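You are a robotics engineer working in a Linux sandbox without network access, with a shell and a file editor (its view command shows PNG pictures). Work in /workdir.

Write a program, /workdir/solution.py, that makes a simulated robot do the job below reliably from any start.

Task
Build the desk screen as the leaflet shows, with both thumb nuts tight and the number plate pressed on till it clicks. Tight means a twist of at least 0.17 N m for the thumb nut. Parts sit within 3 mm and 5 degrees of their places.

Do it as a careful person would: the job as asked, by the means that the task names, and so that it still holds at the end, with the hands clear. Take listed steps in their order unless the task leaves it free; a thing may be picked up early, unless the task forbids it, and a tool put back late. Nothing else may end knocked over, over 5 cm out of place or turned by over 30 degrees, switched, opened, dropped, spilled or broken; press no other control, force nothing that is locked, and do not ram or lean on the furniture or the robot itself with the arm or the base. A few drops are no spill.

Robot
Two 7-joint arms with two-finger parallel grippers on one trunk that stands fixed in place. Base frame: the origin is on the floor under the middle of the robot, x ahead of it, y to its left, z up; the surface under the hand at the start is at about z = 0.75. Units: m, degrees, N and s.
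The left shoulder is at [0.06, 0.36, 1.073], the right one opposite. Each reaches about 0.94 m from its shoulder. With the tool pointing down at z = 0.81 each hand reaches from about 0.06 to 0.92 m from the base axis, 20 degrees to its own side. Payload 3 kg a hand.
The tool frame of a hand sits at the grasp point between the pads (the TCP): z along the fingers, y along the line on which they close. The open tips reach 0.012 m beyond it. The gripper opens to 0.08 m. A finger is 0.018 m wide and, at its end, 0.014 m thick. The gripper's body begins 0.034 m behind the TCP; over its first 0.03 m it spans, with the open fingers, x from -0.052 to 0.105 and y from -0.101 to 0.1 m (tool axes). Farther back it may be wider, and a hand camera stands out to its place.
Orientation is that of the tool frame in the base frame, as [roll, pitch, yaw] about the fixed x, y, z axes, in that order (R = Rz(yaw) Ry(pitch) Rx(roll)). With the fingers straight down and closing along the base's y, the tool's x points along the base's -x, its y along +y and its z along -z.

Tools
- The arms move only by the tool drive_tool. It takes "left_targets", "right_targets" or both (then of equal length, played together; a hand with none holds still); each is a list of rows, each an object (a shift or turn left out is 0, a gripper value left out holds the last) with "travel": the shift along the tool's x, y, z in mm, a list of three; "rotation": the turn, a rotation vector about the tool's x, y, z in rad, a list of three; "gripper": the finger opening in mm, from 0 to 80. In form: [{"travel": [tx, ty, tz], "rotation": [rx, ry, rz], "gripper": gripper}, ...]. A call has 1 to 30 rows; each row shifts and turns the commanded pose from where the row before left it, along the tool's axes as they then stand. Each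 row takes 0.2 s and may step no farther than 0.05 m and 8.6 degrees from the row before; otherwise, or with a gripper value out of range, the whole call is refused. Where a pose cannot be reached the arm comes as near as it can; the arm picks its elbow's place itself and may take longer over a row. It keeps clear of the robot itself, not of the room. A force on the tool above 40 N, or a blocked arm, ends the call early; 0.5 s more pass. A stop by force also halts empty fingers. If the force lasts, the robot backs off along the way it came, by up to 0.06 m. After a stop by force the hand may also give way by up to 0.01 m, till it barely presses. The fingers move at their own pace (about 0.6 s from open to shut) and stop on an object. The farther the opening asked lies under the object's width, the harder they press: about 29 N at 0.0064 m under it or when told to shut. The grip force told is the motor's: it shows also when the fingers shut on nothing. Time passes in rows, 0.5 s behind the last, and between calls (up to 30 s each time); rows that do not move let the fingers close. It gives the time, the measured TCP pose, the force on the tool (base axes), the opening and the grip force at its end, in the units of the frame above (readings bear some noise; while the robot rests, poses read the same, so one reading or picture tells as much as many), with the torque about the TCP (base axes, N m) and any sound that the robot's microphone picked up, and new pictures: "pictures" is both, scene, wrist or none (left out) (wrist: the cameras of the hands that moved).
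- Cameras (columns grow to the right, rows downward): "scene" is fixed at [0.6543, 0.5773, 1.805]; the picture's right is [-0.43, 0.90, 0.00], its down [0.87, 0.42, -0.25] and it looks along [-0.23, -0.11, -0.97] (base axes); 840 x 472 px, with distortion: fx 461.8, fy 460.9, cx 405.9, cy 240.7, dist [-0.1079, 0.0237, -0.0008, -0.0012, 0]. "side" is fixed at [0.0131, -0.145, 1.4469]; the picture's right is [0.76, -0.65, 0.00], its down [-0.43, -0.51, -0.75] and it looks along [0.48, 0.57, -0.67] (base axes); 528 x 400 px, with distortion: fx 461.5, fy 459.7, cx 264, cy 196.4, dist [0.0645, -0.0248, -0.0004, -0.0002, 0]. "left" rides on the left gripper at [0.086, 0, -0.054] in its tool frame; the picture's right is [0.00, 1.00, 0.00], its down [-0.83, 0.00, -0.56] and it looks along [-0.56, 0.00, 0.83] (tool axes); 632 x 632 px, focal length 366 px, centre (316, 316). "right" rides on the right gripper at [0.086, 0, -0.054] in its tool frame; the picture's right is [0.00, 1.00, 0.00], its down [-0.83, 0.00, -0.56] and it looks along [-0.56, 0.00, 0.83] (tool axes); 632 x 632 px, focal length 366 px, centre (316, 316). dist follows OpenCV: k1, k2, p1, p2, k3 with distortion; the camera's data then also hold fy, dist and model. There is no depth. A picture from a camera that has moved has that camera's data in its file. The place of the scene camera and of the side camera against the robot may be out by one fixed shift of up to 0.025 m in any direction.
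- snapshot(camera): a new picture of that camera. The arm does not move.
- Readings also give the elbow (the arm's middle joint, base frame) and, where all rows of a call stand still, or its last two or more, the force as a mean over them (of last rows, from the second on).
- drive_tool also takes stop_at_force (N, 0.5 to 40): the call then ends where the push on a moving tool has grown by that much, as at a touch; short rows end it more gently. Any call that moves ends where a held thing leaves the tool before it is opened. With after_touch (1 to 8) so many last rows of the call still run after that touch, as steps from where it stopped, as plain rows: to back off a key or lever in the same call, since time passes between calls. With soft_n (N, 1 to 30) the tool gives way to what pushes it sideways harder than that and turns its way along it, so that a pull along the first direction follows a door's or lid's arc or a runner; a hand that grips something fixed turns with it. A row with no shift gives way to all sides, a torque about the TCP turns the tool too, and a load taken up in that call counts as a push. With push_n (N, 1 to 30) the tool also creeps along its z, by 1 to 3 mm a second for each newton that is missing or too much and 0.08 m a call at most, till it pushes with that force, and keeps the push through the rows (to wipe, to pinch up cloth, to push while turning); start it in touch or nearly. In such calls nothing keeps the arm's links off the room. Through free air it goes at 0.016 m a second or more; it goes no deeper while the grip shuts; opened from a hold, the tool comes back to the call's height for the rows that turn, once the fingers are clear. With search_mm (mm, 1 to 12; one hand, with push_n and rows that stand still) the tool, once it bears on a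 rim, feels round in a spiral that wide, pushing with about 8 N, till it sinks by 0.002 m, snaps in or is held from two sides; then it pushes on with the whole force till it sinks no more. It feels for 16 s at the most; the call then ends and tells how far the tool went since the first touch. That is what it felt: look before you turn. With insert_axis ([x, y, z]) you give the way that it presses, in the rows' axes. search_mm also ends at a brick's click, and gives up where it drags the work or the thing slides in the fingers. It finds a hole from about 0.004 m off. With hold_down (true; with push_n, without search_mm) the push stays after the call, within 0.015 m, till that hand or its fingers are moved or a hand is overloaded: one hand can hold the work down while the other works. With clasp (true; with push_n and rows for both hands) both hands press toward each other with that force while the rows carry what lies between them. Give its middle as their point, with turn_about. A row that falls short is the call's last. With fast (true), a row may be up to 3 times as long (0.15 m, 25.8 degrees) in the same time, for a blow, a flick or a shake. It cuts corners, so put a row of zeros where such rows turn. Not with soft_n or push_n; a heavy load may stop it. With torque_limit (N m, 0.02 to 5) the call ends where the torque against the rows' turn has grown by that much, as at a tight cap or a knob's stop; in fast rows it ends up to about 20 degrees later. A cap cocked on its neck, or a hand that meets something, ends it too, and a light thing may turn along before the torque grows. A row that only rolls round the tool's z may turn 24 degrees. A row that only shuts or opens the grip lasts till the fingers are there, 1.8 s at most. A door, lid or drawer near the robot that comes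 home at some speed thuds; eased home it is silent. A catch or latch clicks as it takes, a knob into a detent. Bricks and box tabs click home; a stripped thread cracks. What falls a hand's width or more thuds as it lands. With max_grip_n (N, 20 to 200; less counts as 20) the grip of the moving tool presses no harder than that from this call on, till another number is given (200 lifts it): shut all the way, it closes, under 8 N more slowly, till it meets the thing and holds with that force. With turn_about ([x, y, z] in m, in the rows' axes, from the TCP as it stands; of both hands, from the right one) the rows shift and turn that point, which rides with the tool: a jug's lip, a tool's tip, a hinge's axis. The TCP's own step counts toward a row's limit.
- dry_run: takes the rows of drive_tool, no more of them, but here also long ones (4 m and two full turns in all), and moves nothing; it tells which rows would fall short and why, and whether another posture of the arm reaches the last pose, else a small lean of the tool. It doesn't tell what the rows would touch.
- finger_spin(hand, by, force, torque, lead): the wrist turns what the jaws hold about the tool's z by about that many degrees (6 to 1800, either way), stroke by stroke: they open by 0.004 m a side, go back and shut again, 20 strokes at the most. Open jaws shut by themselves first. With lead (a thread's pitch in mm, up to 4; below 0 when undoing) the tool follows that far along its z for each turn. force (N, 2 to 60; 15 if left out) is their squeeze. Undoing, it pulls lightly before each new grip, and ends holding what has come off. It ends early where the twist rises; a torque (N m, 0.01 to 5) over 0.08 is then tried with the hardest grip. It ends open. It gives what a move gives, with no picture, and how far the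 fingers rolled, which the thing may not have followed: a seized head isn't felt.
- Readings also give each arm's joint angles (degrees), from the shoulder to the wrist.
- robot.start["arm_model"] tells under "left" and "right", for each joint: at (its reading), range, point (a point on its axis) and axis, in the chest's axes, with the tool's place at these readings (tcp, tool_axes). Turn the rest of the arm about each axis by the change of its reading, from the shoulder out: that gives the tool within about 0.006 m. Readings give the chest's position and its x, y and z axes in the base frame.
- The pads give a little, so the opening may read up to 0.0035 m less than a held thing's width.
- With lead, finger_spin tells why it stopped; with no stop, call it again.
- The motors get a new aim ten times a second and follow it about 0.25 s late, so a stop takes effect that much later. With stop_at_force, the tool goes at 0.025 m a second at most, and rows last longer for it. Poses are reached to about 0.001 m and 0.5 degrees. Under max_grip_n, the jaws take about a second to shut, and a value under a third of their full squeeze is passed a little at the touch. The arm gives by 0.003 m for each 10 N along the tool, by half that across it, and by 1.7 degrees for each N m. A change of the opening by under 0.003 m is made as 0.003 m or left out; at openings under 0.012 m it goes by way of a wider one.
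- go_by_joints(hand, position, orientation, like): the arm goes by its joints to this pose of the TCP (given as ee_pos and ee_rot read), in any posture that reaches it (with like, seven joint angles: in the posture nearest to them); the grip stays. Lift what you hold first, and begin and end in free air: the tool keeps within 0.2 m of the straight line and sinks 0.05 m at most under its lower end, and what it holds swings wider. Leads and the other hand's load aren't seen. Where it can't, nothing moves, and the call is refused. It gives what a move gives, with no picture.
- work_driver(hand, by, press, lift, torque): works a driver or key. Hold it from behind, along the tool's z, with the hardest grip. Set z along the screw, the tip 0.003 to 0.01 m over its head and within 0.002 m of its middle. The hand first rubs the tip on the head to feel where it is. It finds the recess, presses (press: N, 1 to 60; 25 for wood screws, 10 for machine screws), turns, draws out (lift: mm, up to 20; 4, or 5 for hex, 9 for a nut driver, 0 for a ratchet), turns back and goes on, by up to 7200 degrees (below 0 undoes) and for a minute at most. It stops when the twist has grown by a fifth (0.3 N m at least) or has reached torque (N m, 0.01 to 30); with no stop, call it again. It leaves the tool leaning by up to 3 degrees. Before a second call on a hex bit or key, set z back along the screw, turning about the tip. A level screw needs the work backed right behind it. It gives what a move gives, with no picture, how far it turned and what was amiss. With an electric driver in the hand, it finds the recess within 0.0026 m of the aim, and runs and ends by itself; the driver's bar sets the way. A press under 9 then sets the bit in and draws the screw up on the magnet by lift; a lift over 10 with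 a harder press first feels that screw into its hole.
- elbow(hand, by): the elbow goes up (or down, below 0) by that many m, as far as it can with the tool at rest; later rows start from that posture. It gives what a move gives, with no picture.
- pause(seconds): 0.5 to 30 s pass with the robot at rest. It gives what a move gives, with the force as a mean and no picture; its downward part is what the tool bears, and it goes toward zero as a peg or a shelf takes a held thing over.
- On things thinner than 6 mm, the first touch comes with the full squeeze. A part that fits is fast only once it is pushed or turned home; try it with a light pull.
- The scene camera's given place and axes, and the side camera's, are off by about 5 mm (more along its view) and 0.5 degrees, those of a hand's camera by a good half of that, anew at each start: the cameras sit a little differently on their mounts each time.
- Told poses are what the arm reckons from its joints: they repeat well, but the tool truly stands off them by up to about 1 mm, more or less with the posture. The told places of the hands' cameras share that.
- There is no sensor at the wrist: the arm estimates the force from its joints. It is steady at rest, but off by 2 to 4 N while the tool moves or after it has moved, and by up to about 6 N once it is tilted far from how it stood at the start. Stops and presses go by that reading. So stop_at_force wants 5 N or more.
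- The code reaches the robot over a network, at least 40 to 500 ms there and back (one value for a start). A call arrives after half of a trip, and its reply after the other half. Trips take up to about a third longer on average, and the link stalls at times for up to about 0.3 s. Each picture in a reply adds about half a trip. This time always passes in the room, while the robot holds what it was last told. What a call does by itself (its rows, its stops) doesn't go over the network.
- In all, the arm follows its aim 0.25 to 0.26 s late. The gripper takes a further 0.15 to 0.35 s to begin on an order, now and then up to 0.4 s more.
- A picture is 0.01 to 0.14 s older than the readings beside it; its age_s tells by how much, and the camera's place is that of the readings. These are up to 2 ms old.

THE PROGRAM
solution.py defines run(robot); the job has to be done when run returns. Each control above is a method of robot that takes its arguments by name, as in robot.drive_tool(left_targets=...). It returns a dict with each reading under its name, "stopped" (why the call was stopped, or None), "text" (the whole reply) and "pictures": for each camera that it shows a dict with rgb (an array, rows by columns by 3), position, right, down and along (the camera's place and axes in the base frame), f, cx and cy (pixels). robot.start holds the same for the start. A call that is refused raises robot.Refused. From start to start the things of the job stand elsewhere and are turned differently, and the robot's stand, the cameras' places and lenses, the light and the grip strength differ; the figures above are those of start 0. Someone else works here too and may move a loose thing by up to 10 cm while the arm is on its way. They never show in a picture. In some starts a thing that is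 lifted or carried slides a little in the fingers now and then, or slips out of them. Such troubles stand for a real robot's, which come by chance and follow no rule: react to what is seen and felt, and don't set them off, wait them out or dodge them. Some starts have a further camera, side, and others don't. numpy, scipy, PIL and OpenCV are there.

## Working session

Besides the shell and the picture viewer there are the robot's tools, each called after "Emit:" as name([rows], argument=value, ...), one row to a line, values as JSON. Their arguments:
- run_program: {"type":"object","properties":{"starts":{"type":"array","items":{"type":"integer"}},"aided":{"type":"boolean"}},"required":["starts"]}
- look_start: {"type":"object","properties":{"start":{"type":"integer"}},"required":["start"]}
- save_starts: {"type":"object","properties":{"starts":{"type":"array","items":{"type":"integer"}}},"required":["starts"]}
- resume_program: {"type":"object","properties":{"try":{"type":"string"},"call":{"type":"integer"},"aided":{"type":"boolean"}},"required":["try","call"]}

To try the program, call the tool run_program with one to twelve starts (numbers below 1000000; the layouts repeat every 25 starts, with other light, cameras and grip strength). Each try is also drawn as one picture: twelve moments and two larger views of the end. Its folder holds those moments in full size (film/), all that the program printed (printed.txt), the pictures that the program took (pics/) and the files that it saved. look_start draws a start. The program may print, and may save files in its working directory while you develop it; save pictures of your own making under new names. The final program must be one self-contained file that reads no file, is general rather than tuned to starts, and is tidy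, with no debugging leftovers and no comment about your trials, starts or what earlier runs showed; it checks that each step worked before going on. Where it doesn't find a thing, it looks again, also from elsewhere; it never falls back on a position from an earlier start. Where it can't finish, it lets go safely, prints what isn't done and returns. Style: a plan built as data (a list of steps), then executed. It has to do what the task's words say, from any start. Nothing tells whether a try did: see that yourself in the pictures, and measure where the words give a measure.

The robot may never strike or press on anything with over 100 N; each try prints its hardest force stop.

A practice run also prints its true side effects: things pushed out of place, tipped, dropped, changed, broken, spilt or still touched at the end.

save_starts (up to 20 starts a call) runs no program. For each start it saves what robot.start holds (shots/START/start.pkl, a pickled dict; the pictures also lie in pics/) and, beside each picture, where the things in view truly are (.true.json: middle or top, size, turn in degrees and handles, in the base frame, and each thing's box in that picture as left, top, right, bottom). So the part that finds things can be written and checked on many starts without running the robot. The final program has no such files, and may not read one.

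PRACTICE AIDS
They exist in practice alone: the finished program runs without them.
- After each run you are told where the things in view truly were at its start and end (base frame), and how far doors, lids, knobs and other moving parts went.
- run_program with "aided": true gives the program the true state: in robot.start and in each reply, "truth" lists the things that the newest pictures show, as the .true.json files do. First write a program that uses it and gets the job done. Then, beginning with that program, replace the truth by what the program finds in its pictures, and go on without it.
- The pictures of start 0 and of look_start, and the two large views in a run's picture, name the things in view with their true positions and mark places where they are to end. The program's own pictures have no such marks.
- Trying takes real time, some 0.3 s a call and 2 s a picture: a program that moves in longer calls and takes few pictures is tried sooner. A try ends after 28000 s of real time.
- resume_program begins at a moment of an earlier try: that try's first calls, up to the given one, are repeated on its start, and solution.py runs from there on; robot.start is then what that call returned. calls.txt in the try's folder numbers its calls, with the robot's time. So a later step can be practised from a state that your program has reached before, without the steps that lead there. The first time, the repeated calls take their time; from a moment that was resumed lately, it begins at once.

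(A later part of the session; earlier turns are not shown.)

```bash
cd /workdir && cat src/f_cell.py src/g_places.py
```

```text
# ---------------------------------------------------------------- the table and what is on it

class Cell:
    """The robot and what it knows of the table."""

    SURE = 0.45

    def __init__(self, robot):
        self.robot, self.reading = robot, robot.start
        self.parts = new_kit()
        self.arms = {hand: Arm(self, hand) for hand in HANDS}
        self.foot = self.parts['foot']
        self.boards = [self.parts['fittings board'], self.parts['panel stand']]
        self.sounds, self.retries = [], 0

    def note(self, reply):
        self.reading = reply
        if reply.get('heard'):
            self.sounds.append(reply['heard'])
        return reply

    def known(self):
        return [p for p in self.parts.values() if p.pose is not None]

    def standing(self):
        return [p for p in self.known() if not p.holder]

    def like(self, shape):
        return [p for p in self.parts.values() if p.shape is shape]

    def carried_by(self, base):
        """The parts that go along when a board or the foot is moved."""
        if base is self.foot:
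            return [p for p in self.standing() if p.fitted]
        return [p for p in self.parts.values() if p.board == base.name and not (p.holder or p.fitted or p.strayed)]

    def base_of(self, part):
        return self.foot if part.fitted else self.parts.get(part.board, part)

    def ground(self, point):
        """The height of the board or the table under a point."""
        spot = vec(*point[:2], TABLE + BOARD_TOP / 2)[None]
        return TABLE + BOARD_TOP * any(board.shape.contains(board.pose.inv(spot))[0] for board in self.boards)

    def outside(self, points):
        """How far each point lies outside the area between the shoulders, the boards and the foot."""
        corners = [p[:2] for arm in self.arms.values() for p in (arm.shoulder, arm.parking.p)]
        for base in (self.foot, *self.boards):
            if base.pose is not None:
                corners += list(base.pose(list(itertools.product(*base.shape.boxes[0])))[:, :2])
        sides = ConvexHull(corners).equations
        return (points[:, :2] @ sides[:, :2].T + sides[:, 2]).max(1)

    def make_way(self, mover):
        """Parks the other arm."""
        for arm in self.arms.values():
            if arm is not mover and np.linalg.norm(arm.aim.p - arm.parking.p) > 30:
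                arm.glide(arm.route(arm.parking))

    def nearest_arm(self, point):
        return min(self.arms.values(), key=lambda arm: np.linalg.norm(point[:2] - arm.shoulder[:2]))

    def calibrated_arm(self, point):
        """The arm with a measured camera that reaches a point best."""
        reach = lambda arm: arm.ease(Pose((*point[:2], TABLE + 240), pointing(arm.bearing(point))))
        return max((arm for arm in self.arms.values() if arm.calibrated), key=lambda arm: min(reach(arm), 20) - 0.01 * np.linalg.norm(arm.aim.p - point))

    def overview(self, point, arm=None, yaw=0.0):
        """A picture of the table round a point, from well above."""
        arm = arm or self.nearest_arm(point)
        yaw += arm.bearing(point)
        choices = []
        for pitch, back in ((20, 120), (10, 160), (0, 200), (0, 260), (-10, 320), (20, 40), (30, 0)):
            R = pointing(yaw, pitch)
            camera = vec(*point[:2], TABLE + 410) - turn(EZ, yaw) @ vec(back, 0, 0)
            choices.append(Pose(camera - R @ CAMERA.p, R))
        return arm.look(max(choices, key=lambda tool: min(arm.ease(tool), 25)), None if arm.held else 80)

    def in_sight(self, arm, tool, part, spots):
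        """The share of a part's edges round the least visible of those spots that the camera would see."""
        trial = copy.copy(arm.last_view)
        trial.opening, trial.shift = arm.opening if arm.held else 80, Pose()
        trial.tools = {arm.hand: tool, arm.other.hand: arm.other.aim}
        shown = Outline(trial, part, self.known()).points
        near = lambda points, spot: (np.linalg.norm(points - spot, axis=1) < 30).sum()
        return min(near(shown, spot) / near(part.shape.points, spot) for spot in spots)

    def vantage(self, arm, yaws, part, spots):
        """A tool pose, if possible with one of those headings, from which the camera sees spots on a part from near by."""
        middle, half = part.pose(np.mean(spots, 0)), np.linalg.norm(spots[0] - spots[-1]) / 2
        stances = [*itertools.product((25, 65, 110, 160), (0, 45, -45, 80, -80), yaws, [0]),
                   *itertools.product((65, 160, 230, 300), [0], arm.bearing(middle) + vec(0, 30, -30, 60, -60), (0, -20))]
        best = None
        for back, side, yaw, pitch in stances:
            cost = 0.3 * (back + abs(side)) + 40 * (yaw not in yaws) + abs(pitch) / 4
            if best and cost > best[0]:
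                continue
            R, camera = pointing(yaw, pitch), vec(-back - 0.7 * half, side, max(130, 0.6 * back) + 0.6 * half)
            tool = Pose(middle + turn(EZ, yaw) @ camera - R @ CAMERA.p, R)
            while arm.room(tool, None if arm.held else 80) < arm.MARGIN + 2 and cost < 200:
                tool, cost = tool.raised(10), cost + 3
            cost += 300 * max(0.0, 0.55 - self.in_sight(arm, tool, part, spots))
            cost += 10 * max(0.0, 12 - arm.ease(tool)) + 2 * max(0.0, arm.overhang(tool) - (0 if arm.held else 50))
            if best is None or cost < best[0]:
                best = cost, tool
        return best[1]

    def lookout(self, arm, part, spots):
        """A tool pose from which an arm's camera sees spots on a part in the other hand from the side, or None."""
        pose = part.holder.aim @ part.pose
        choices = []
        for yaw, distance, dip in itertools.product(range(0, 360, 12), (280, 340, 410), (20, 35)):
            R = pointing(yaw, dip - 51)
            tool = Pose(pose(np.mean(spots, 0)) - distance * turn(EZ, yaw) @ turn(EY, dip) @ EX - R @ CAMERA.p, R)
            askew = abs(wrap(yaw - pose.yaw - 90, 180))
            cost = 0.2 * distance + 0.025 * askew ** 2 + 0.2 * max(0, abs(arm.swing(tool)) - 60)
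            choices.append((cost + 5 * max(0.0, 40 - arm.ease(tool)) + max(0.0, self.outside(tool.p[None])[0]), tool))
        best = None
        for cost, tool in sorted(choices, key=lambda choice: choice[0]):
            if best and cost > best[0]:
                break
            holder = part.holder
            aside = np.cross(unit((holder.aim.p - holder.shoulder) * (1, 1, 0)), tool.p - holder.aim.p)[2] * arm.side
            if aside > 60 and arm.ease(tool) > 5 and arm.room(tool, 80) > 55:
                cost += 300 * max(0.0, 0.5 - self.in_sight(arm, tool, part, spots))
                if best is None or cost < best[0]:
                    best = cost, tool

    def as_one(self, base):
        """A base with all that it carries as a single part, and the other things."""
        members = [base, *self.carried_by(base)]
        group = Group([(p.shape, base.pose.inv @ p.pose) for p in members])
        return Part(base.name, group, pose=base.pose, floor=base.floor), [p for p in self.known() if p not in members]

    def orient(self, view):
        """Corrects where a picture was taken from by the screen as it stands; tells whether that is still in its place."""
        screen, others = self.as_one(self.foot)
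        screen.lean = 0.2
        mark = locate([view], screen, others, (5, 5, 3, 0, 0, 0.7))
        view.shift = self.foot.pose @ screen.pose.inv
        return mark > self.SURE and np.linalg.norm(screen.pose.p - self.foot.pose.p) < 6

    def lay_out(self, board, pose):
        """Puts a board's parts where they belong on it."""
        board.pose = pose
        for part in self.carried_by(board):
            part.pose, part.floor = pose @ part.home, TABLE + part.home.p[2]

    def weigh_board(self, view, board, guess):
        """Fits a board near a guess and tells how well the picture shows it with its parts."""
        self.lay_out(board, guess)
        whole, others = self.as_one(board)
        for span in ((14, 14, 0, 0, 0, 4), (3, 3, 0, 0, 0, 1)):
            slide([view], whole, others, span)
        refine([view], [whole], others, (3, 2))
        self.lay_out(board, whole.pose)
        marks = [support([view], board, self.known())] * 2
        for part in self.carried_by(board):
            slide([view], part, self.known(), (2.5, 2.5, 0, 0, 0, 0))
            marks.append(support([view], part, self.known()))
        return np.mean(marks)

    def identify_board(self, view, around, boards):
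        """Finds which of the boards, if any, a picture shows near a point."""
        places = wooden_boards([view], around - 320, around + 320)
        places = [p for p in places if np.linalg.norm(p[:2] - around) < 160][:1]
        before = {p: (p.pose, p.floor) for p in self.parts.values()}
        best = 0.6, before
        for (x, y, yaw), board, flip in itertools.product(places, boards, (0, 180)):
            if board.pose is not None and abs(wrap(yaw + flip - board.pose.yaw)) > 90:
                continue
            mark = self.weigh_board(view, board, flat(x, y, TABLE, yaw + flip))
            if mark > best[0]:
                best = mark, {p: (p.pose, p.floor) for p in self.parts.values()}
            self.restore(before)
        self.restore(best[1])
        return best[1] is not before

    @staticmethod
    def restore(state):
        for part, (pose, floor) in state.items():
            part.pose, part.floor = pose, floor

    def identify(self, view, part, floors, around, radius, expected=None):
        """Searches a picture for a part where it is expected, else upright at one of those heights near a point."""
        trial, others = copy.copy(part), [p for p in self.known() if p is not part]
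        if part is self.foot and self.carried_by(part):
            trial, others = self.as_one(part)
        guesses = [pose for floor in floors for pose in likely_places(view, part.shape, floor, around, radius)]
        guesses = [pose for pose in guesses if abs(self.ground(pose.p) - pose.p[2]) < 1]
        best = self.SURE, None, None
        for guess in [expected] * bool(expected) + guesses:
            trial.pose, trial.floor = guess, guess.p[2]
            mark = locate([view], trial, others, (5, 4, 0, 0, 0, 1.5)) + 0.08 * (guess is expected)
            taken = any(p.shape is part.shape and np.linalg.norm(p.pose.p - trial.pose.p) < 15 for p in others)
            if mark > best[0] and not taken:
                best = mark, trial.pose, trial.floor
        if best[1] is not None:
            self.move_to(part, best[1])
            part.floor = best[2]
        return best[1] is not None

    def move_to(self, base, pose):
        """Takes note that a thing stands elsewhere, with all that it carries."""
        if base is self.foot and base.pose is not None:
            pose = pose @ flat(0, 0, 0, 180 * (abs(wrap(pose.yaw - base.pose.yaw)) > 90))
            for part in self.carried_by(base):
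                part.pose = pose @ base.pose.inv @ part.pose
        base.pose = pose

    def fixed_views(self, reply):
        return [View(picture) for name, picture in reply['pictures'].items() if name not in HANDS]

    def survey(self):
        """Finds both boards and the foot."""
        views = self.fixed_views(self.reading)
        for arm in self.arms.values():
            views.append(arm.view())
            calibrate_by_pads(views[-1])
        for arm in self.arms.values():
            arm.glide(arm.between(arm.aim, arm.aim.raised(max(0, TABLE + 340 - arm.aim.p[2]))))
        for sweep in ([], [(520, 600), (520, -300)], [(650, 150), (400, 150), (520, -650)]):
            if sweep:
                self.make_way(None)
                views = self.fixed_views(self.robot.snapshot(camera='scene')) + [self.overview(vec(*p)) for p in sweep]
            for x, y, _ in wooden_boards(views, vec(150, -950), vec(1150, 1150))[:3]:
                missing, spot = [b for b in self.boards if b.pose is None], vec(x, y)
                if missing and all(np.linalg.norm(b.pose.p[:2] - spot) > 180 for b in self.boards if b not in missing):
                    self.identify_board(self.overview(spot), spot, missing)
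            if all(board.pose is not None for board in self.boards):
                break
        else:
            raise Trouble('the boards with the parts are not to be seen')
        middle = (self.boards[0].pose.p + self.boards[1].pose.p) / 2
        outward = unit(np.cross(self.boards[1].pose.p - middle, EZ))
        for out, yaw in ((0, 0), (120, 0), (-80, 30), (50, -40)):
            spot = middle + out * outward
            if self.identify(self.overview(spot, yaw=yaw), self.foot, [TABLE], spot, 200):
                return
        raise Trouble('the foot is not to be seen')

    def calibrate(self, arm):
        """Measures how the camera sits on the hand, from the finger pads and a board seen from three sides."""
        if arm.calibrated:
            return
        board = min(self.boards, key=lambda b: np.linalg.norm(b.pose.p - arm.shoulder))
        parts, views = [board, *self.carried_by(board)], []
        for swing, back in ((-55, 60), (0, 110), (55, 60)):
            choices = []
            for more in (0, 50, 100, 150):
                R = pointing(arm.bearing(board.pose.p) + swing, 10)
                camera = board.pose.p + back * unit(R[:, 0] * (1, 1, 0)) + 320 * EZ
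                camera += more * unit((arm.shoulder - camera) * (1, 1, 0))
                choices.append(Pose(camera - R @ CAMERA.p, R))
            views.append(arm.look(max(choices, key=lambda tool: min(arm.ease(tool), 20)), 80))
        pads = Part('pads', pad_outline(arm.opening), pose=Pose(), holder=arm)
        mount = arm.mount
        for part in parts:
            slide(views, part, self.known(), (3, 3, 0, 0, 0, 0.7))
        refine(views, [*parts, pads], self.known(), (4, 3, 2, 1.5), calibrate=arm)
        arm.calibrated = min(support([view], board, self.known()) for view in views) > self.SURE
        if not arm.calibrated:
            arm.mount, board.strayed = mount, True
            raise Trouble(f'the {board.name} is not where it was')

    def search(self, part):
        """Looks round for a thing that may not be where it was."""
        base, around = self.base_of(part), part.pose.p
        for yaw in (0, 40, -40):
            view = self.overview(base.pose.p if part.fitted else around, yaw=yaw + 15 * (self.retries - 1))
            if base is self.foot:
                found = self.identify(view, base, [TABLE], base.pose.p, 150, flat(*base.pose.p[:2], TABLE, base.pose.yaw))
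            else:
                found = base in self.boards and self.identify_board(view, base.pose.p[:2], [base])
                if part not in self.boards:
                    home = flat(*base.pose.p[:2], TABLE, base.pose.yaw) @ part.home
                    found = self.identify(view, part, [TABLE + BOARD_TOP, TABLE], around, 150, home)
            if found:
                part.strayed = False
                return
        raise Trouble(f'the {part.name} is not to be seen')

    def measure(self, view, part, span=(4, 4, 0, 0, 0, 1.5)):
        """Measures a part that should be about where it was."""
        was, best = part.pose, (-1.0, None)
        upright = flat(*was.p[:2], part.floor, was.yaw)
        for start in (was, *(upright @ flat(0, 0, z, yaw) for z, yaw in ((0, 0), (1, 1.5), (1, -1.5), (-1, 0)))):
            part.pose = start
            best = max(best, (locate([view], part, self.known(), span), part.pose), key=lambda found: found[0])
            if best[0] > 0.6:
                break
        part.pose = best[1]
        if best[0] < self.SURE - 0.03 * self.retries:
            part.pose, part.strayed = was, True
            raise Trouble(f'the {part.name} is not where it was')

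    def check(self, view, part):
        """Makes sure that a part has not been moved since it was measured."""
        was = part.pose
        mark = locate([view], part, self.known(), (2, 2, 0, 0, 0, 0.5), axes=())
        shift, part.pose = part.pose.step_from(was), was
        if mark < 0.3 - 0.05 * self.retries or abs(shift[1]) > 3:
            part.strayed = True
            raise Trouble(f'the {part.name} is not where it was')

    def study(self, arm, yaws, sights):
        """Measures parts from near by; after trouble, from other sides. sights: parts with the spots that matter."""
        yaws = [yaw + (0, 0, 25, -25, 50, -50)[self.retries % 6] for yaw in yaws]
        for part, spots in sights:
            self.measure(arm.look(self.vantage(arm, yaws, part, spots), None if arm.held else 80), part)


# ---------------------------------------------------------------- where the parts belong, and how to reach there

def places_of(part):
    """The two places on the foot that a part may take."""
    return [flat(0, 0, 0, flip) @ part.place for flip in (0, 180)]


def grips_of(part):
    """Ways to hold a part, as poses of the tool in the part's frame, each with how much it is disliked."""
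    if part.shape is NUT:
        return [(flat(0, 0, part.grasp, yaw) @ DOWN, 0) for yaw in range(0, 360, 15)]
    ways = [(0, 0)]
    if part.shape in PANELS:
        ways += itertools.product((-8, 0, 8), (-30, -15, 0, 15, 30))
    return [(Pose((along, 0, part.grasp + 0.15 * abs(pitch)), pointing(yaw, pitch)), abs(pitch) + 0.6 * abs(along))
            for pitch, along in ways for yaw in (0, 180)]


@dataclass
class Transfer:
    """An arm and a grip that take a part to a place on the foot."""
    arm: Arm
    grip: Pose
    place: Pose
    ease: float
    merit: float


def transfers(cell, part, places, foot=None):
    """All ways to take a part to one of the places, those farthest from the arms' limits first."""
    holds = [(part.holder, (part.pose.inv, 0))] if part.holder else itertools.product(cell.arms.values(), grips_of(part))
    found = []
    for arm, (grip, dislike) in holds:
        take = arm.aim if part.holder else part.pose @ grip
        first = min(arm.ease(take), arm.ease(take.raised(50)), 45)
        for place in places:
            put = (foot or cell.foot.pose) @ place @ grip
            ease = min(first, arm.ease(put), arm.ease(put.raised(part.entry + 40))) if first > -60 else first
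            awkward = sum(max(0, abs(arm.swing(tool)) - 80) for tool in (take, put))
            found.append(Transfer(arm, grip, place, ease, ease - dislike - 0.2 * awkward))
    return sorted(found, key=lambda transfer: -transfer.merit)


def open_places(cell, part, foot=None):
    """The places that are left for a part; of two like parts, each gets the one that suits both best."""
    places, twins = places_of(part), [p for p in cell.like(part.shape) if p is not part]
    if not twins:
        return places
    if twins[0].fitted:
        return [max(places, key=lambda place: np.linalg.norm(cell.foot.pose(place.p) - twins[0].pose.p))]
    merits = [[transfers(cell, p, [place], foot)[0].merit for place in places] for p in (part, twins[0])]
    return [places[max((0, 1), key=lambda i: min(merits[0][i], merits[1][1 - i]))]]


def best_transfer(cell, part):
    for transfer in transfers(cell, part, open_places(cell, part)):
        if part.holder or transfer.arm.room(part.pose @ transfer.grip, part.width + 14, ignore=[part]) > 1.2:
            return transfer
    raise Trouble(f'there is no room to take the {part.name}')


def guides_of(cell, part, place):
    """The parts that lead a part to its place, each with the spot on it that does so."""
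    if part.shape is POST:
        return [(cell.foot, vec(*place.p[:2], BEAM_TOP))]
    if part.shape is PLATE:
        return [(nut, nut.height * EZ) for nut in cell.like(NUT)]
    posts = sorted(cell.like(POST), key=lambda post: np.linalg.norm(post.pose.p - cell.foot.pose(place.p)))
    spot = vec(GROOVE_X, 0, POST_TOP) if part.shape in PANELS else vec(STUD_X, 0, STUD_TOP)
    return [(post, spot) for post in (posts[:1] if part.shape is NUT else posts)]


def seat_of(cell, part, place):
    """Where a part has to go, by how its guides really stand."""
    nominal = cell.foot.pose @ place
    points = np.array([guide.pose(spot) for guide, spot in guides_of(cell, part, place)])
    run = points[-1] - points[0]
    askew = wrap(np.degrees(np.arctan2(run[1], run[0])) - nominal.yaw, 180) if len(points) > 1 else 0
    return flat(*points.mean(0)[:2], nominal.p[2], nominal.yaw + askew)


def foot_is_clear(cell, pose, margin):
    return all(gap(FOOT, pose, board.shape, board.pose) > margin for board in cell.boards)


def best_foot_pose(cell):
    """The pose of the foot, as near as may be to its own, in which the arms reach all places on it with ease."""
    foot = cell.foot.pose
    parts = [p for p in cell.parts.values() if p.place is not None and p is cell.like(p.shape)[0]]
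    wanted = {p: min(22.0, max(arm.ease(p.pose @ grip) for arm in cell.arms.values() for grip, _ in grips_of(p)[:2]))
              for p in parts}
    corners = list(itertools.product(*FOOT.boxes[0]))
    moves = []
    for x, y, yaw in itertools.product(range(-120, 121, 15), range(-120, 121, 15), range(-60, 61, 6)):
        far = np.hypot(x, y)
        cost = 40 * (far + abs(yaw) > 0) + far + 1.5 * abs(yaw) + 60 * (far > 46 or abs(yaw) > 26)
        moves.append((cost, flat(foot.p[0] + x, foot.p[1] + y, TABLE, foot.yaw + yaw)))
    best = np.inf, foot
    for cost, pose in sorted(moves, key=lambda move: move[0]):
        if cost >= best[0]:
            break
        if cost and (cell.outside(pose(corners)).max() > 8 or not foot_is_clear(cell, pose, 25)):
            continue
        worst = 0.0
        for part in parts:
            eases = [transfers(cell, part, [place], pose)[0].ease for place in places_of(part)]
            worst = max(worst, wanted[part] - (min if len(cell.like(part.shape)) > 1 else max)(eases))
            if cost + 8 * worst >= best[0]:
                break
        else:
            best = cost + 8 * worst, pose
    return best[1]
```

```bash
cd /workdir && cat src/h_jobs.py src/i_plan.py; cat dev/hooks.py dev/lg.sh dev/plan.py dev/rp.py dev/ed.py
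```

```text
# ---------------------------------------------------------------- taking and placing

NUDGES = ((0, 0), (0, 0), (1.2, 0), (-1.2, 0), (0, 1.0), (0, -1.0))
TIGHT = 0.28        # N m on a thumb nut, well over the 0.17 that it must have


def measure_grip(cell, view, part):
    """Measures how a held part sits between the pads, and searches widely if it has slid."""
    was, pivot = part.pose, pivot_of(part)
    fit = lambda: locate([view], part, cell.known(), (4, 0, 4, 0, 2, 0), axes=())
    best = fit(), part.pose
    if best[0] < 0.55:
        for x, z, pitch in itertools.product((-7, 0, 7), (-7, 0, 7), range(-16, 17, 4)):
            part.pose = was.stepped(vec(x, 0, z, 0, pitch, 0), pivot)
            best = max(best, (fit() - 0.15, part.pose), key=lambda found: found[0])
    part.pose = best[1] if best[0] > 0.3 else was
    if best[0] <= 0.3:
        raise Trouble(f'the {part.name} is not to be seen in the fingers')


def watch(cell, arm):
    """A picture of the screen by the other hand, with its place corrected by what it shows."""
    view = arm.other.look()
    if not cell.orient(view):
        cell.foot.strayed = True
        raise Trouble('the screen is not where it was')
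    return view


def pick(cell, arm, part, grip):
    """Measures a part, takes it and lifts it a little."""
    yaw, above = heading(part.pose @ grip), part.height - part.grasp + 32
    if part.shape in (POST, NUT):
        cell.study(arm, [yaw], [(part, [min(part.height, POST_TOP) * EZ])])
    else:
        cell.study(arm, [yaw - 90, yaw + 90], [(part, part.ends(part.height))])
    cell.check(arm.look((part.pose @ grip).raised(above), part.width + 14), part)
    tool = part.pose @ grip
    arm.settle(tool.raised(above), np.zeros((1, 3)), 0.5)
    part.strayed = True
    if arm.feel(tool, 8):
        raise Trouble(f'the hand met something over the {part.name}')
    arm.grip(0)
    if not -4 < arm.opening - part.width < 2:
        raise Trouble(f'the {part.name} is not in the fingers')
    offset = (grip @ arm.pose.inv @ part.pose).p
    part.origin, part.pose = part.pose, grip.inv @ Pose(offset * (1, 0, 1))
    part.holder, part.strayed, arm.held = arm, False, part


def take(cell, part):
    """Chooses an arm and a place for a part, measures that place and picks the part up."""
    transfer = best_transfer(cell, part)
    arm, place = transfer.arm, transfer.place
    cell.calibrate(arm)
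    sights = [(guide, [spot]) for guide, spot in guides_of(cell, part, place)]
    cell.study(arm, [heading(cell.foot.pose @ place @ transfer.grip)], sights)
    if not part.holder:
        pick(cell, arm, part, transfer.grip)
        arm.feel(arm.aim.raised(25), 15)
        arm.glide(arm.between(arm.aim, arm.aim.raised(20)))
    return arm, place


def let_go(arm):
    """Opens the fingers and draws the hand up and off."""
    part = arm.part_with()
    arm.grip(part.width + 14)
    arm.glide(arm.between(arm.aim, arm.aim.raised(part.height - part.grasp + 35), 20))


def put_back(arm):
    """Sets the held part down where it was taken from."""
    part = arm.held
    tool = part.origin @ part.pose.inv
    arm.travel(tool.raised(45))
    arm.settle(tool.raised(24), part.pose(part.ends(0)), 0.5)
    arm.feel(tool.raised(-3))
    let_go(arm)
    part.pose, part.strayed = part.origin, True


def hover(cell, arm, place, height, watched=False):
    """Holds the part that high over its seat, and measures both."""
    part = arm.held
    goal = seat_of(cell, part, place).raised(height) @ part.pose.inv
    if watched and part.shape in PANELS:
        arm.travel(goal)
    else:
        view = arm.look(goal)
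        if part.shape not in PANELS:
            measure_grip(cell, view, part)
        if part.shape in (POST, NUT):
            cell.measure(view, guides_of(cell, part, place)[0][0], (2, 2, 0, 0, 0, 0.5))
    if watched:
        measure_grip(cell, watch(cell, arm), part)


def post_lookout(cell, arm, place):
    """Brings the held part high over its seat and the other hand to where it can watch; tells whether it can."""
    part = arm.held
    arm.travel(seat_of(cell, part, place).raised(part.entry + 40) @ part.pose.inv)
    lookout = cell.lookout(arm.other, part, part.ends(0))
    if lookout:
        arm.other.glide(arm.other.route(lookout), opening=80)
        measure_grip(cell, watch(cell, arm), part)
    return bool(lookout)


def lower(cell, arm, place, watched=False):
    """Lowers the held part into its guides until it rests on its seat."""
    part = arm.held

    def remeasure():
        if watched or part.shape not in PANELS:
            measure_grip(cell, watch(cell, arm) if watched else arm.look(), part)

    for nudge in NUDGES:
        hover(cell, arm, place, part.entry + 14, watched)
        seat, held = seat_of(cell, part, place), part.pose
        tool = seat @ flat(*nudge, 0) @ held.inv
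        arm.settle(tool.raised(part.entry + 4), held(part.ends(0)), 0.5)
        if not arm.feel(tool.raised(max(part.entry - 5, 3))):
            remeasure()
            if abs(part.pose.step_from(held)[4]) < 0.6:
                arm.feel(tool.raised(-4))
                remeasure()
                if (arm.pose @ part.pose).p[2] < seat.p[2] + 4:
                    return seat
        arm.feel(tool.raised(part.entry + 14), 15)
    raise Trouble(f'the {part.name} does not go in')


def leave_fitted(arm, seat):
    part = arm.held
    part.fitted, part.floor = True, seat.p[2]
    let_go(arm)
    part.pose = seat


def check_height(cell, arm, part, watched):
    """Makes sure, by a picture from the side, that a part stands on its seat."""
    if not watched:
        across = [cell.foot.pose.yaw + 90, cell.foot.pose.yaw - 90]
        arm.travel(cell.vantage(arm, across, part, part.ends(part.height)), opening=80)
    view, seat = watch(cell, arm if watched else arm.other), part.pose
    slide([view], part, cell.known(), (0, 1.5, 2, 0, 0, 0))
    mark = support([view], part, cell.known(), (2,))
    print('[dbg] height', part.name, round(mark, 2), part.pose.step_from(seat))
    part.pose = seat
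    if mark < 0.3:
        raise Trouble(f'the {part.name} is not to be seen in its place')


# ---------------------------------------------------------------- the steps

def find_kit(cell, _):
    cell.survey()


def bring_within_reach(cell, foot):
    """Shifts the foot a little if the arms could not reach all of it."""
    goal = best_foot_pose(cell)
    if np.abs(goal.minus(foot.pose)).max() < 1:
        return
    grips = itertools.product(cell.arms.values(), (grip for grip, _ in grips_of(foot)))
    arm, grip = max(grips, key=lambda way: min(way[0].ease(pose @ way[1]) for pose in (foot.pose, goal)))
    cell.calibrate(arm)
    pick(cell, arm, foot, grip)
    start, end = arm.aim, goal @ foot.pose.inv
    try:
        arm.glide([*arm.between(start, start.raised(14), 3), *arm.between(start.raised(14), end.raised(14), 8)])
    finally:
        if arm.held:
            arm.glide(arm.between(arm.aim, arm.aim.raised(start.p[2] - arm.aim.p[2]), 3))
            let_go(arm)
    foot.pose = flat(*foot.pose.p[:2], TABLE, foot.pose.yaw)
    cell.measure(cell.overview(foot.pose.p, arm), foot, (8, 8, 0, 0, 0, 4))


def stand_post(cell, post):
    if not post.fitted:
        arm, place = take(cell, post)
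        leave_fitted(arm, lower(cell, arm, place))
    arm = cell.calibrated_arm(post.pose.p)
    cell.study(arm, [heading(arm.aim)], [(post, [POST_TOP * EZ])])


def slot_in(cell, part):
    arm, watched = cell.calibrated_arm(cell.foot.pose.p), False
    if not part.fitted:
        arm, place = take(cell, part)
        watched = post_lookout(cell, arm, place)
        leave_fitted(arm, lower(cell, arm, place, watched))
    check_height(cell, arm, part, watched)


def start_nut(cell, nut):
    """Sets a nut on its stud and gives it the first three quarters of a turn without letting go."""
    arm, place = take(cell, nut)
    for nudge in NUDGES:
        hover(cell, arm, wound_back(cell, arm, place), 30)
        if (DOWN @ nut.pose).tilt > 4:
            put_back(arm)
            raise Trouble(f'the {nut.name} sat askew in the fingers')
        seat = seat_of(cell, nut, wound_back(cell, arm, place))
        R = pointing(heading(seat @ nut.pose.inv))
        tool = Pose(seat((*nudge, 0)) - R @ nut.pose.p, R)
        arm.settle(tool.raised(nut.entry + 5), nut.pose.p[None], 0.4)
        arm.feel(tool, 5)
        print('[dbg] nut height', arm.pose.p[2] - tool.p[2])
        if 3 < arm.pose.p[2] - tool.p[2] < nut.entry + 0.3 + 0.4 * cell.retries:
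            arm.twist(270, push_n=4)
            print('[dbg] nut height after', arm.pose.p[2] - tool.p[2])
            arm.part_with()
            nut.pose, nut.floor, nut.fitted = seat, seat.p[2], True
            return arm
        arm.feel(tool.raised(30), 15)
    raise Trouble(f'the {nut.name} does not find its stud')


def wound_back(cell, arm, place):
    """A nut's place, turned so that the wrist has most of its range ahead of it."""
    seat = cell.foot.pose @ place
    return place @ flat(0, 0, 0, arm.bearing(seat.p) + 140 - 45 * arm.side - heading(seat @ arm.held.pose.inv))


def reach_nut(cell, nut):
    """Brings open fingers round a nut that is on its stud."""
    arm = cell.calibrated_arm(nut.pose.p)
    yaw = arm.bearing(nut.pose.p)
    post = min(cell.like(POST), key=lambda p: np.linalg.norm(p.pose.p - nut.pose.p))
    cell.study(arm, [yaw], [(post, [POST_TOP * EZ])])
    tool = Pose((*post.pose((STUD_X, 0, STUD_TOP))[:2], nut.floor + nut.grasp + 2), pointing(yaw))
    arm.travel(tool.raised(40), opening=nut.width + 14)
    if arm.feel(tool, 8):
        raise Trouble(f'the hand met something over the {nut.name}')
    return arm


def screw_on(cell, nut):
    arm = reach_nut(cell, nut) if nut.fitted else start_nut(cell, nut)
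    for spin, turns in enumerate((2, 2, 2.5, 1, 1, 1)):
        reply = cell.note(cell.robot.finger_spin(hand=arm.hand, by=360 * turns, force=15, torque=TIGHT, lead=1.0))
        arm.reckon_anew()
        if reply['stopped'] or spin >= 2:
            arm.grip(0)
            if arm.opening < nut.width - 5:
                nut.pose, nut.floor, nut.fitted, nut.strayed = flat(*nut.pose.p[:2], TABLE), TABLE, False, True
                raise Trouble(f'the {nut.name} came off its stud')
            resisted = 'torque' in (arm.twist(24, 1.5, torque_limit=TIGHT + 0.04) or '')
            arm.grip(nut.width + 14)
            if resisted:
                break
    else:
        raise Trouble(f'the {nut.name} does not get tight')
    arm.glide(arm.between(arm.aim, arm.aim.raised(35), 20))
    cell.study(arm, [heading(arm.aim)], [(nut, [nut.height * EZ])])
    print('[dbg] nut', nut.pose.p)


def press_on(cell, plate):
    arm, watched = cell.calibrated_arm(cell.foot.pose.p), False
    if not plate.fitted:
        arm, place = take(cell, plate)
        watched = post_lookout(cell, arm, place)
        cell.sounds.clear()
        seat = lower(cell, arm, place, watched)
        for push in (24, 28, 30):
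            arm.call([{}] * 14, push_n=push)
            if cell.sounds:
                break
        else:
            raise Trouble(f'the {plate.name} does not click')
        arm.call([{}] * 8, push_n=2)
        leave_fitted(arm, seat)
    check_height(cell, arm, plate, watched)


def clear_hands(cell, _):
    cell.make_way(None)


# ---------------------------------------------------------------- the plan

@dataclass(frozen=True)
class Step:
    what: str
    job: object
    part: str = None
    attempts: int = 6


PLAN = [
    Step('find the kit', find_kit, attempts=2),
    Step('bring the foot within reach', bring_within_reach, 'foot'),
    Step('stand the first post in its socket', stand_post, 'first post'),
    Step('stand the second post in its socket', stand_post, 'second post'),
    Step('slide the pin board into the grooves', slot_in, 'pin board'),
    Step('slide the joining rail onto the pin board', slot_in, 'joining rail'),
    Step('slide the frosted pane into the joining rail', slot_in, 'frosted pane'),
    Step('lay the top rail over the studs', slot_in, 'top rail'),
    Step('screw the first thumb nut tight', screw_on, 'first thumb nut'),
    Step('screw the second thumb nut tight', screw_on, 'second thumb nut'),
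    Step('press the number plate on till it clicks', press_on, 'number plate'),
    Step('take the hands clear', clear_hands, attempts=2),
]


def back_off(cell):
    """Brings both hands clear of the work."""
    for arm in cell.arms.values():
        arm.reckon_anew()
        if not arm.held and arm.opening < arm.gape - 3:
            arm.grip(arm.gape)
        arm.rise()


def carry_out(cell, step):
    """Does a step; after trouble it backs off, looks for what has strayed and tries again."""
    for cell.retries in range(step.attempts):
        try:
            if cell.retries:
                back_off(cell)
                for part in [p for p in cell.standing() if p.strayed]:
                    cell.search(part)
            step.job(cell, cell.parts.get(step.part))
            return True
        except (Trouble, cell.robot.Refused) as trouble:
            print(f'While trying to {step.what}: {trouble}')
    return False


def give_up(cell):
    """Sets down what is held and takes the hands away, as far as that can be done."""
    moves = [partial(back_off, cell), *(partial(put_back, arm) for arm in cell.arms.values() if arm.held),
             partial(cell.make_way, None)]
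    for move in moves:
        with suppress(Trouble, cell.robot.Refused):
            move()


def run(robot):
    cell = Cell(robot)
    for index, step in enumerate(PLAN):
        if not carry_out(cell, step):
            give_up(cell)
            print('Not done:', '; '.join(left.what for left in PLAN[index:-1]) or step.what)
            return
    print('The desk screen is built.')


# ======== DEV HOOKS
import pickle, time
np.set_printoptions(precision=2, suppress=True, linewidth=220)
_print = print
def print(*a, **k):
    with open('log.txt', 'a') as f: _print(*a, file=f)
    if k.get('loud') or not str(a[0]).startswith('['): _print(*a)
def restore(cell, run, last=999):
    import glob
    for f in sorted(glob.glob(f'/workdir/runs/{run}/v*.pkl'))[:last]:
        d = pickle.load(open(f, 'rb')); cell.arms[d['hand']].mount = Pose(*d['mount'])
    for k, (pose, floor, holder, fitted, board) in d['state'].items():
        p = cell.parts[k]; p.pose = None if pose is None else Pose(*pose); p.floor = floor; p.holder = cell.arms.get(holder); p.fitted = fitted; p.board = board
        if p.holder: p.holder.held = p
    for arm in cell.arms.values(): arm.calibrated = True; arm.view()
DEV = {'n': 0, 'cell': None, 'save': True}
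def clock(): return f"[{DEV['cell'].reading['clock']:6.1f} #{DEV.get('calls',0)}]" if DEV['cell'] else ''
def fmt(p): return f'{p.p} y{p.yaw:.2f} t{p.tilt:.2f}'
def _wrap(obj, name, after):
    orig = getattr(obj, name) if not isinstance(obj, dict) else obj[name]
    def f(*a, **k):
        r = orig(*a, **k); after(r, *a, **k); return r
    if isinstance(obj, dict): obj[name] = f
    else: setattr(obj, name, f)
def _init(r, self, robot):
    DEV['cell'] = self
_wrap(Cell, '__init__', _init)
def _note(r, self, reply):
    DEV['calls'] = DEV.get('calls', 0) + 1
    extra = [l for l in reply['text'].split('\n') if not l.startswith(('left_', 'right_', 'chest', 'clock', 'left joints', 'right joints', 'truth'))]
    if extra: print(clock(), 'TEXT', ' | '.join(extra)[:420], *[(h[0], self.arms[h].pose.p, self.arms[h].force) for h in HANDS if self.arms[h].held])
    if reply.get('truth'):
        for o in reply['truth']:
            if 'size' not in o: continue
            old = DEV.setdefault('truth', {}).setdefault(o['name'], [])
            c = np.array(o['centre']) * 1000
            if not any(np.linalg.norm(c - x) < 2.5 for x in old):
                old.append(c)
                if DEV['calls'] > 1: print(clock(), 'truth', o['name'], c, o['yaw'], o['tilt'])
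_wrap(Cell, 'note', _note)
def _view(r, self):
    DEV['n'] += 1; r.id = DEV['n']
    c = self.cell
    state = {n: (None if p.pose is None else (p.pose.p, p.pose.R), p.floor, p.holder.hand if p.holder else None, p.fitted, p.board) for n, p in c.parts.items()}
    pic = c.reading.get('pictures', {}).get(self.hand)
    if pic is not None and DEV['save']:
        cv2.imwrite(f'v{r.id:03d}.png', pic['rgb'][:, :, ::-1])
        pickle.dump({'pic': {k: v for k, v in pic.items() if k != 'rgb'}, 'hand': self.hand, 'tools': {h: (t.p, t.R) for h, t in r.tools.items()}, 'opening': r.opening, 'mount': (self.mount.p, self.mount.R), 'state': state, 'truth': c.reading.get('truth')}, open(f'v{r.id:03d}.pkl', 'wb'))
_wrap(Arm, 'view', _view)
_locate = locate
def locate(views, part, others, *a, **k):
    was = part.pose; r = _locate(views, part, others, *a, **k)
    print(clock(), 'locate', part.name, 'HELD' if part.holder else '', [v.id for v in views], f'q{r:.2f}', 'moved', part.pose.step_from(was, pivot_of(part)), fmt(part.pose))
    return r
_wrap(Cell, 'weigh_board', lambda r, self, view, board, guess: print(clock(), 'weigh', board.name, view.id, f'q{r:.2f}', fmt(board.pose)))
_wrap(Cell, 'calibrate', lambda r, self, arm: None if getattr(arm, 'said', 0) or setattr(arm, 'said', 1) else print(clock(), 'calibrated', arm.hand, arm.mount.step_from(CAMERA)))
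_wrap(Arm, 'grip', lambda r, self, opening: print(clock(), 'grip', opening, self.opening, self.cell.reading[self.hand + '_finger_force'], self.force))
_wrap(Arm, 'feel', lambda r, self, goal, *a, **k: print(clock(), 'feel', r, 'miss', self.pose.minus(goal), 'F', self.force, 'T', self.cell.reading[self.hand + '_ft_torque'], 'q', np.round(self.cell.reading[self.hand + '_joint angles']).astype(int)))
_wrap(Arm, 'settle', lambda r, self, goal, points, *a, **k: print(clock(), 'settle', (self.pose(points) - goal(points)).ravel()))
_trouble = Trouble.__init__
def _tr(self, *a): print(clock(), 'TROUBLE', type(self).__name__, *a); _trouble(self, *a)
Trouble.__init__ = _tr

_wrap(globals(), 'best_transfer', lambda r, cell, part: print(clock(), 'TRANSFER', part.name, r.arm.hand, round(r.ease), 'place', r.place.p, 'grip', r.grip.p, round(180 - r.grip.tilt)))
_wrap(globals(), 'lower', lambda r, cell, arm, *a: print(clock(), 'LOWERED', arm.held.name, (arm.pose @ arm.held.pose).step_from(r), arm.force))
_wrap(globals(), 'carry_out', lambda r, cell, step: print(clock(), 'STEP', step.what, r, cell.retries))
_wrap(Arm, 'twist', lambda r, self, *a, **k: print(clock(), 'twist', a, k, r and r[:70], round(heading(self.pose), 1), np.round(self.cell.reading[self.hand + '_joint angles']).astype(int)))
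#!/bin/bash
# lg.sh run start from-call to-call [grep -v pattern]
d=$(ls -d /workdir/runs/$(printf %03d $1)_start$2); f=$d/log.txt; [ -f $f ] || f=$d/printed.txt
awk -v a=$3 -v b=$4 '{if (match($0,/#[0-9]+\]/)) n=substr($0,RSTART+1,RLENGTH-2)+0} n>=a && n<=b' $f | grep -Ev "${5:-xxxx}" | sed -E 's/the force on the tool changed by as much.*got//; s/\[ *[0-9.]+ #/[#/; s/ +/ /g; s/array//g' | cut -c1-${W:-200}
import sys,pickle,json,time,glob
for f in 'a_geom b_shape c_kit d_vision e_arm f_cell g_places'.split(): exec(open(f'/workdir/src/{f}.py').read())
np.set_printoptions(precision=1,suppress=True,linewidth=200)
def mkcell(s):
    class R: start=pickle.load(open(f'/workdir/shots/{s}/start.pkl','rb'))
    cell=Cell(R)
    T={}
    for f in glob.glob(f'/workdir/shots/{s}/pics/*.true.json'):
        for o in json.load(open(f))['things']: T[o['name']]=o
    c=lambda n:np.array(T[n]['centre'][:2])*1000
    cell.lay_out(cell.boards[0],flat(*c('fittings board'),TABLE,T['top rail']['yaw']))
    n=[n for n in ('pin board','joining rail','frosted pane') if n in T][0]
    cell.lay_out(cell.boards[1],flat(*c(n),TABLE,T[n]['yaw'])@flat(*-cell.parts[n].home.p[:2],0))
    cell.foot.pose=flat(*c('screen foot'),TABLE,T['screen foot']['yaw'])
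    for a in cell.arms.values(): a.aim=a.parking
    return cell,T
if __name__=='__main__':
  for s in map(int,sys.argv[1:]):
    cell,T=mkcell(s)
    def row(pose):
        out=[]
        for p in cell.parts.values():
            if p.place is None or p.name.startswith('second'): continue
            ts=[transfers(cell,p,[pl],pose)[0] for pl in places_of(p)]
            if len(cell.like(p.shape))==1: ts=[max(ts,key=lambda t:t.merit)]
            out.append('/'.join(f'{t.arm.hand[0]}{t.ease:.0f}' for t in ts))
        return ' '.join(out)
    t=time.time(); best=best_foot_pose(cell); t=time.time()-t
    print(s,cell.foot.pose.p[:2],round(cell.foot.pose.yaw),row(cell.foot.pose),f'{t:.1f}s')
    if np.abs(best.minus(cell.foot.pose)).max()>1: print('    ->',best.minus(cell.foot.pose)[[0,1,5]],row(best))
"""offline replay helpers: load(run, n) -> view, parts"""
import sys,pickle,glob,copy
for f in 'a_geom b_shape c_kit d_vision'.split(): exec(open(f'/workdir/src/{f}.py').read())
np.set_printoptions(precision=2,suppress=True,linewidth=200)
class A:
    def __init__(s,h): s.hand=h; s.mount=CAMERA
def rdir(run): return glob.glob(f'/workdir/runs/{int(run):03d}_*')[0] if str(run).isdigit() else run
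def load(run,n,state_from=None):
    d=pickle.load(open(f'{rdir(run)}/v{n:03d}.pkl','rb'))
    pic=dict(d['pic']); pic['rgb']=cv2.imread(f'{rdir(run)}/v{n:03d}.png')[:,:,::-1]
    arms={h:A(h) for h in HANDS}; a=arms[d['hand']]; a.mount=Pose(*d['mount'])
    v=View(pic,a,{h:Pose(*t) for h,t in d['tools'].items()},d['opening']); v.id=n; v.truth=d['truth']
    st=d['state'] if state_from is None else pickle.load(open(f'{rdir(run)}/v{state_from:03d}.pkl','rb'))['state']
    parts=new_kit()
    for k,(pose,floor,holder,fitted,board) in st.items():
        p=parts[k]; p.pose=None if pose is None else Pose(*pose); p.floor=floor; p.holder=arms.get(holder); p.fitted=fitted; p.board=board
    return v,parts
def draw(v,parts,names=None,centre=None,size=632,sc=1,label=''):
    known=[p for p in parts.values() if p.pose is not None]
    im=v.image[:,:,::-1]
    if centre is None: c=np.array([316,316.])
    elif len(centre)==3: c=v.pixels(v.camera().inv(np.array([centre],float)))[0]
    else: c=np.array(centre,float)
    c=np.rint(c).astype(int); o=c-size//2
    im=cv2.copyMakeBorder(im,1000,1000,1000,1000,0)[o[1]+1000:o[1]+1000+size,o[0]+1000:o[0]+1000+size]
    im=np.clip(im*235/max(1,np.percentile(im,99.5)),0,255).astype(np.uint8)
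    im=cv2.resize(im,None,fx=sc,fy=sc,interpolation=cv2.INTER_CUBIC)
    for p in known:
        if names is not None and p.name not in names: continue
        O=Outline(v,p,known)
        if len(O)==0: continue
        off,cl=O.match(2.5)
        for px,f,k in zip(O.pixels,off,cl):
            q=((px-o+0.5)*sc-0.5)*16
            cv2.circle(im,(int(q[0]),int(q[1])),20,(0,255,0) if (k>0.3 and abs(f)<1) else (0,0,255),-1,cv2.LINE_AA,4)
    im=im[::-1,::-1].copy()
    cv2.putText(im,f'{v.id} {label}',(4,16),0,0.5,(0,255,255),1)
    return im
def save(ims,cols,out='/workdir/dev/m.png'):
    ims=list(ims)
    H=max(i.shape[0] for i in ims);W=max(i.shape[1] for i in ims)
    ims=[cv2.copyMakeBorder(i,0,H-i.shape[0],0,W-i.shape[1],0) for i in ims]
    while len(ims)%cols: ims.append(ims[0]*0)
    cv2.imwrite(out,np.vstack([np.hstack(ims[i:i+cols]) for i in range(0,len(ims),cols)]))
def sub(f,a,b):
    f='/workdir/src/'+f if '/' not in f else f
    s=open(f).read(); assert s.count(a)==1,(f,a[:60],s.count(a)); open(f,'w').write(s.replace(a,b))
```

```bash
cd /workdir && W=330 dev/lg.sh 18 9 0 30 'weigh' | head -70; sed -n 1,40p runs/018_start9/calls.txt | cut -c1-200
```

```text
[#8] locate foot [5] q0.76 moved [ 0.38 -0.32 -0.16 -0.01 0.01 0.23] [745.89 -42.57 749.84] y-31.62 t0.01
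[#8] locate foot [5] q0.42 moved [ 4.48 0.94 0.33 -0.01 -0. 0.23] [738.03 -37.66 750.33] y-31.63 t0.01
[#8] locate foot [5] q0.45 moved [-0.35 0.28 0.56 -0.01 -0. 0.26] [757.58 -49.67 750.56] y-31.59 t0.01
[#8] STEP find the kit True 0
[#14] calibrated right [-1.35 -0.46 -2.55 0.01 0.01 0.02]
[#15] locate foot [9] q0.88 moved [ 0.08 2.11 -0.35 0.01 -0.01 0.05] [747.06 -40.81 749.49] y-31.57 t0.00
[#16] truth screen leaflet [1135. 39. 883.] -135.0 0
[#17] locate foot [10] q0.88 moved [-0.71 -0.36 0.47 -0.01 0.01 0.03] [746.26 -40.75 749.96] y-31.55 t0.01
[#17] settle [-0.16 0.21 0.51]
[#18] feel False miss [-0.06 0.21 -0.09 -0.16 -0.25 0.17] F [-2. -2. 2.4] T [0.19, -0.2, 0.12] q [22 61 4 67 -5 52 58]
[#19] grip 0 36.0 36.1 [-11.4 -7.5 8.2]
[#20] truth screen foot [706. -43. 769.] -53.0 0
[#20] truth grooved post [ 587. -119. 862.] -140.0 8
[#21] TROUBLE Trouble the right arm cannot reach its aim
While trying to bring the foot within reach: the right arm cannot reach its aim
[#22] TEXT stopped in row 4 (right hand): ('r', ([700. , -41.5, 794.7]), ([-6.1, -1. , -2.3]))
[#22] truth screen foot [702. -45. 769.] -56.0 0
[#22] feel True miss [ -3.8 -1.7 -139.2 -0.32 0.63 -1.1 ] F [-6.1 -1. -2.3] T [-0.37, 0.17, -0.03] q [27 50 0 84 0 46 82]
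[#23] TEXT stopped in row 5 (right hand): the held thing left the tool; the commanded pose is now the measured one ('r', ([700.4, -41.2, 840. ]), ([-1.4, -0.5, -1.3]))
[#23] TROUBLE Trouble the foot slipped out of the fingers
While trying to bring the foot within reach: the foot slipped out of the fingers
[#24] grip 50.0 50.4 0.0 [-2. 0.2 -0.8]
[#25] feel False miss [-0.3 -0.6 0.1 -0.06 0.08 -0. ] F [ 0.3 -0.8 0.1] T [0.17, 0.12, 0.17] q [27 37 -1 84 0 58 82]
[#27] locate foot [11] q0.87 moved [ 4.54 0.33 0.03 0.01 -0. 0.23] [703.47 -44.92 750.03] y-55.17 t0.01
[#27] locate foot [11] q0.87 moved [ 0.09 0.97 0.01 0.01 -0. 0.38] [703.47 -44.89 750.01] y-55.16 t0.01
[#27] locate foot [11] q0.45 moved [ 0.01 1.14 0.17 0. -0. 0.32] [675.57 -68.73 750.17] y-55.23 t0.00
[#27] locate foot [11] q0.39 moved [ 5.08 1.92 -0.18 0.01 -0. 0.39] [699.09 -38.47 749.82] y-55.15 t0.01
[#27] locate foot [11] q0.44 moved [-5.71 0.02 0.21 0.01 0. 0.38] [707.41 -50.65 750.21] y-55.16 t0.01
[#27] STEP bring the foot within reach True 2
[#27] TRANSFER first post right 33 place [150. -0. 12.] grip [ 0. 0. 186.] 0
[#29] locate foot [12] q0.72 moved [-1.03 0.7 -0.2 -0.01 0.01 0.06] [703.45 -43.67 749.83] y-55.11 t0.01
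[#30] locate first post [13] q0.18 moved [ 2.53 0.72 0.32 -0.1 0.02 -0.96] [ 594.64 -112.42 753.98] y-140.88 t0.07
[#30] locate first post [13] q0.18 moved [ 2.53 0.72 -0.02 -0.08 0.02 -1.01] [ 594.64 -112.42 753.98] y-140.93 t0.08
[#30] locate first post [13] q0.16 moved [ 2.53 0.68 -1.04 -0.07 0.01 -2.14] [ 594.67 -112.43 753.96] y-140.56 t0.07
[#30] locate first post [13] q0.21 moved [ 2.42 1.09 -1.01 -0.03 -0.01 -1.28] [ 594.89 -112.6 753.99] y-142.70 t0.03
[#30] locate first post [13] q0.20 moved [ 2.54 0.74 1. -0.09 0.02 -1.28] [ 594.64 -112.44 754. ] y-141.20 t0.09
[#30] TROUBLE Trouble the first post is not where it was
While trying to stand the first post in its socket: the first post is not where it was
1 1.4 s drive_tool
2 2.9 s drive_tool
3 9.5 s drive_tool
4 12.8 s drive_tool
5 20.0 s drive_tool
6 26.6 s drive_tool
7 27.5 s drive_tool
8 31.8 s drive_tool
9 41.2 s drive_tool
10 42.6 s drive_tool
11 49.3 s drive_tool
12 51.4 s drive_tool
13 55.2 s drive_tool
14 59.0 s drive_tool
15 63.3 s drive_tool
16 70.7 s drive_tool
17 71.7 s drive_tool
18 74.7 s drive_tool
19 76.5 s drive_tool
20 81.0 s drive_tool
21 84.0 s drive_tool
22 86.3 s drive_tool
23 88.1 s drive_tool
24 89.3 s drive_tool
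25 94.5 s drive_tool
26 101.2 s drive_tool
27 102.3 s drive_tool
28 111.0 s drive_tool
29 114.0 s drive_tool
30 120.9 s drive_tool
31 124.6 s drive_tool
32 133.7 s drive_tool
33 136.1 s drive_tool
34 143.0 s drive_tool
35 146.5 s drive_tool
36 155.7 s drive_tool
37 157.8 s drive_tool
38 164.6 s drive_tool
39 165.5 s drive_tool
40 169.0 s drive_tool
```

```bash
cd /workdir && time python3 dev/plan.py 0 1 2 3 4 5 6 7 8 9 10 11 12 13 14
```

```text
0 [499. 481.] 60 l45/l45 l45 l45 l45 l45 l45/l45 l45 0.1s
1 [476. 405.] -12 l9/l24 l45 l45 l45 l45 l22/l45 l45 0.2s
    -> [ 0. 15. -6.] l21/l24 l45 l45 l45 l45 l34/l45 l45
2 [513. 467.] -19 l45/l17 l45 l45 l45 l45 l45/l45 l45 0.1s
3 [452.  82.] 107 r7/r45 l45 l45 l45 r45 r45/r45 r45 0.2s
    -> [ 0.  0. 12.] r32/r45 l45 l45 l45 r45 r45/r45 r45
4 [528. 347.] 3 l45/l36 l45 l45 l45 l45 l45/l45 l45 0.1s
5 [563. 325.] 174 l39/l45 l45 l45 l45 l45 l45/l45 l45 0.1s
6 [554. 376.] -168 l45/l45 l45 l45 l45 l45 l45/l45 l45 0.1s
7 [516. 427.] 35 l45/l45 l45 l45 l45 l45 l45/l45 l45 0.1s
8 [533.  94.] -143 r-17/r45 l45 l45 l45 r45 r-25/r45 l45 1.1s
    -> [-30. -30. -12.] r30/r45 l45 l45 l45 r45 r22/r45 l45
9 [747. -42.] -32 l45/r-60 l31 l38 l44 r26 l45/r-66 r24 0.8s
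    -> [-45.   0. -24.] r45/r35 l31 l38 l44 r45 l45/r30 r45
10 [478.  67.] 24 l33/r45 l45 l45 l45 r45 r45/r39 l45 0.1s
11 [557.  86.] 156 r45/r45 l45 l45 l45 r45 r38/r45 l45 0.1s
12 [527.  71.] 134 r45/r45 l45 l45 l45 r45 r45/r45 l45 0.1s
13 [558. 399.] 4 l45/l41 l45 l45 l45 l45 l45/l45 l45 0.1s
14 [461.  28.] 173 r45/l45 l45 l45 l45 r45 r45/r45 l45 0.1s
real	0m4.764s
user	0m4.814s
sys	0m0.097s
```

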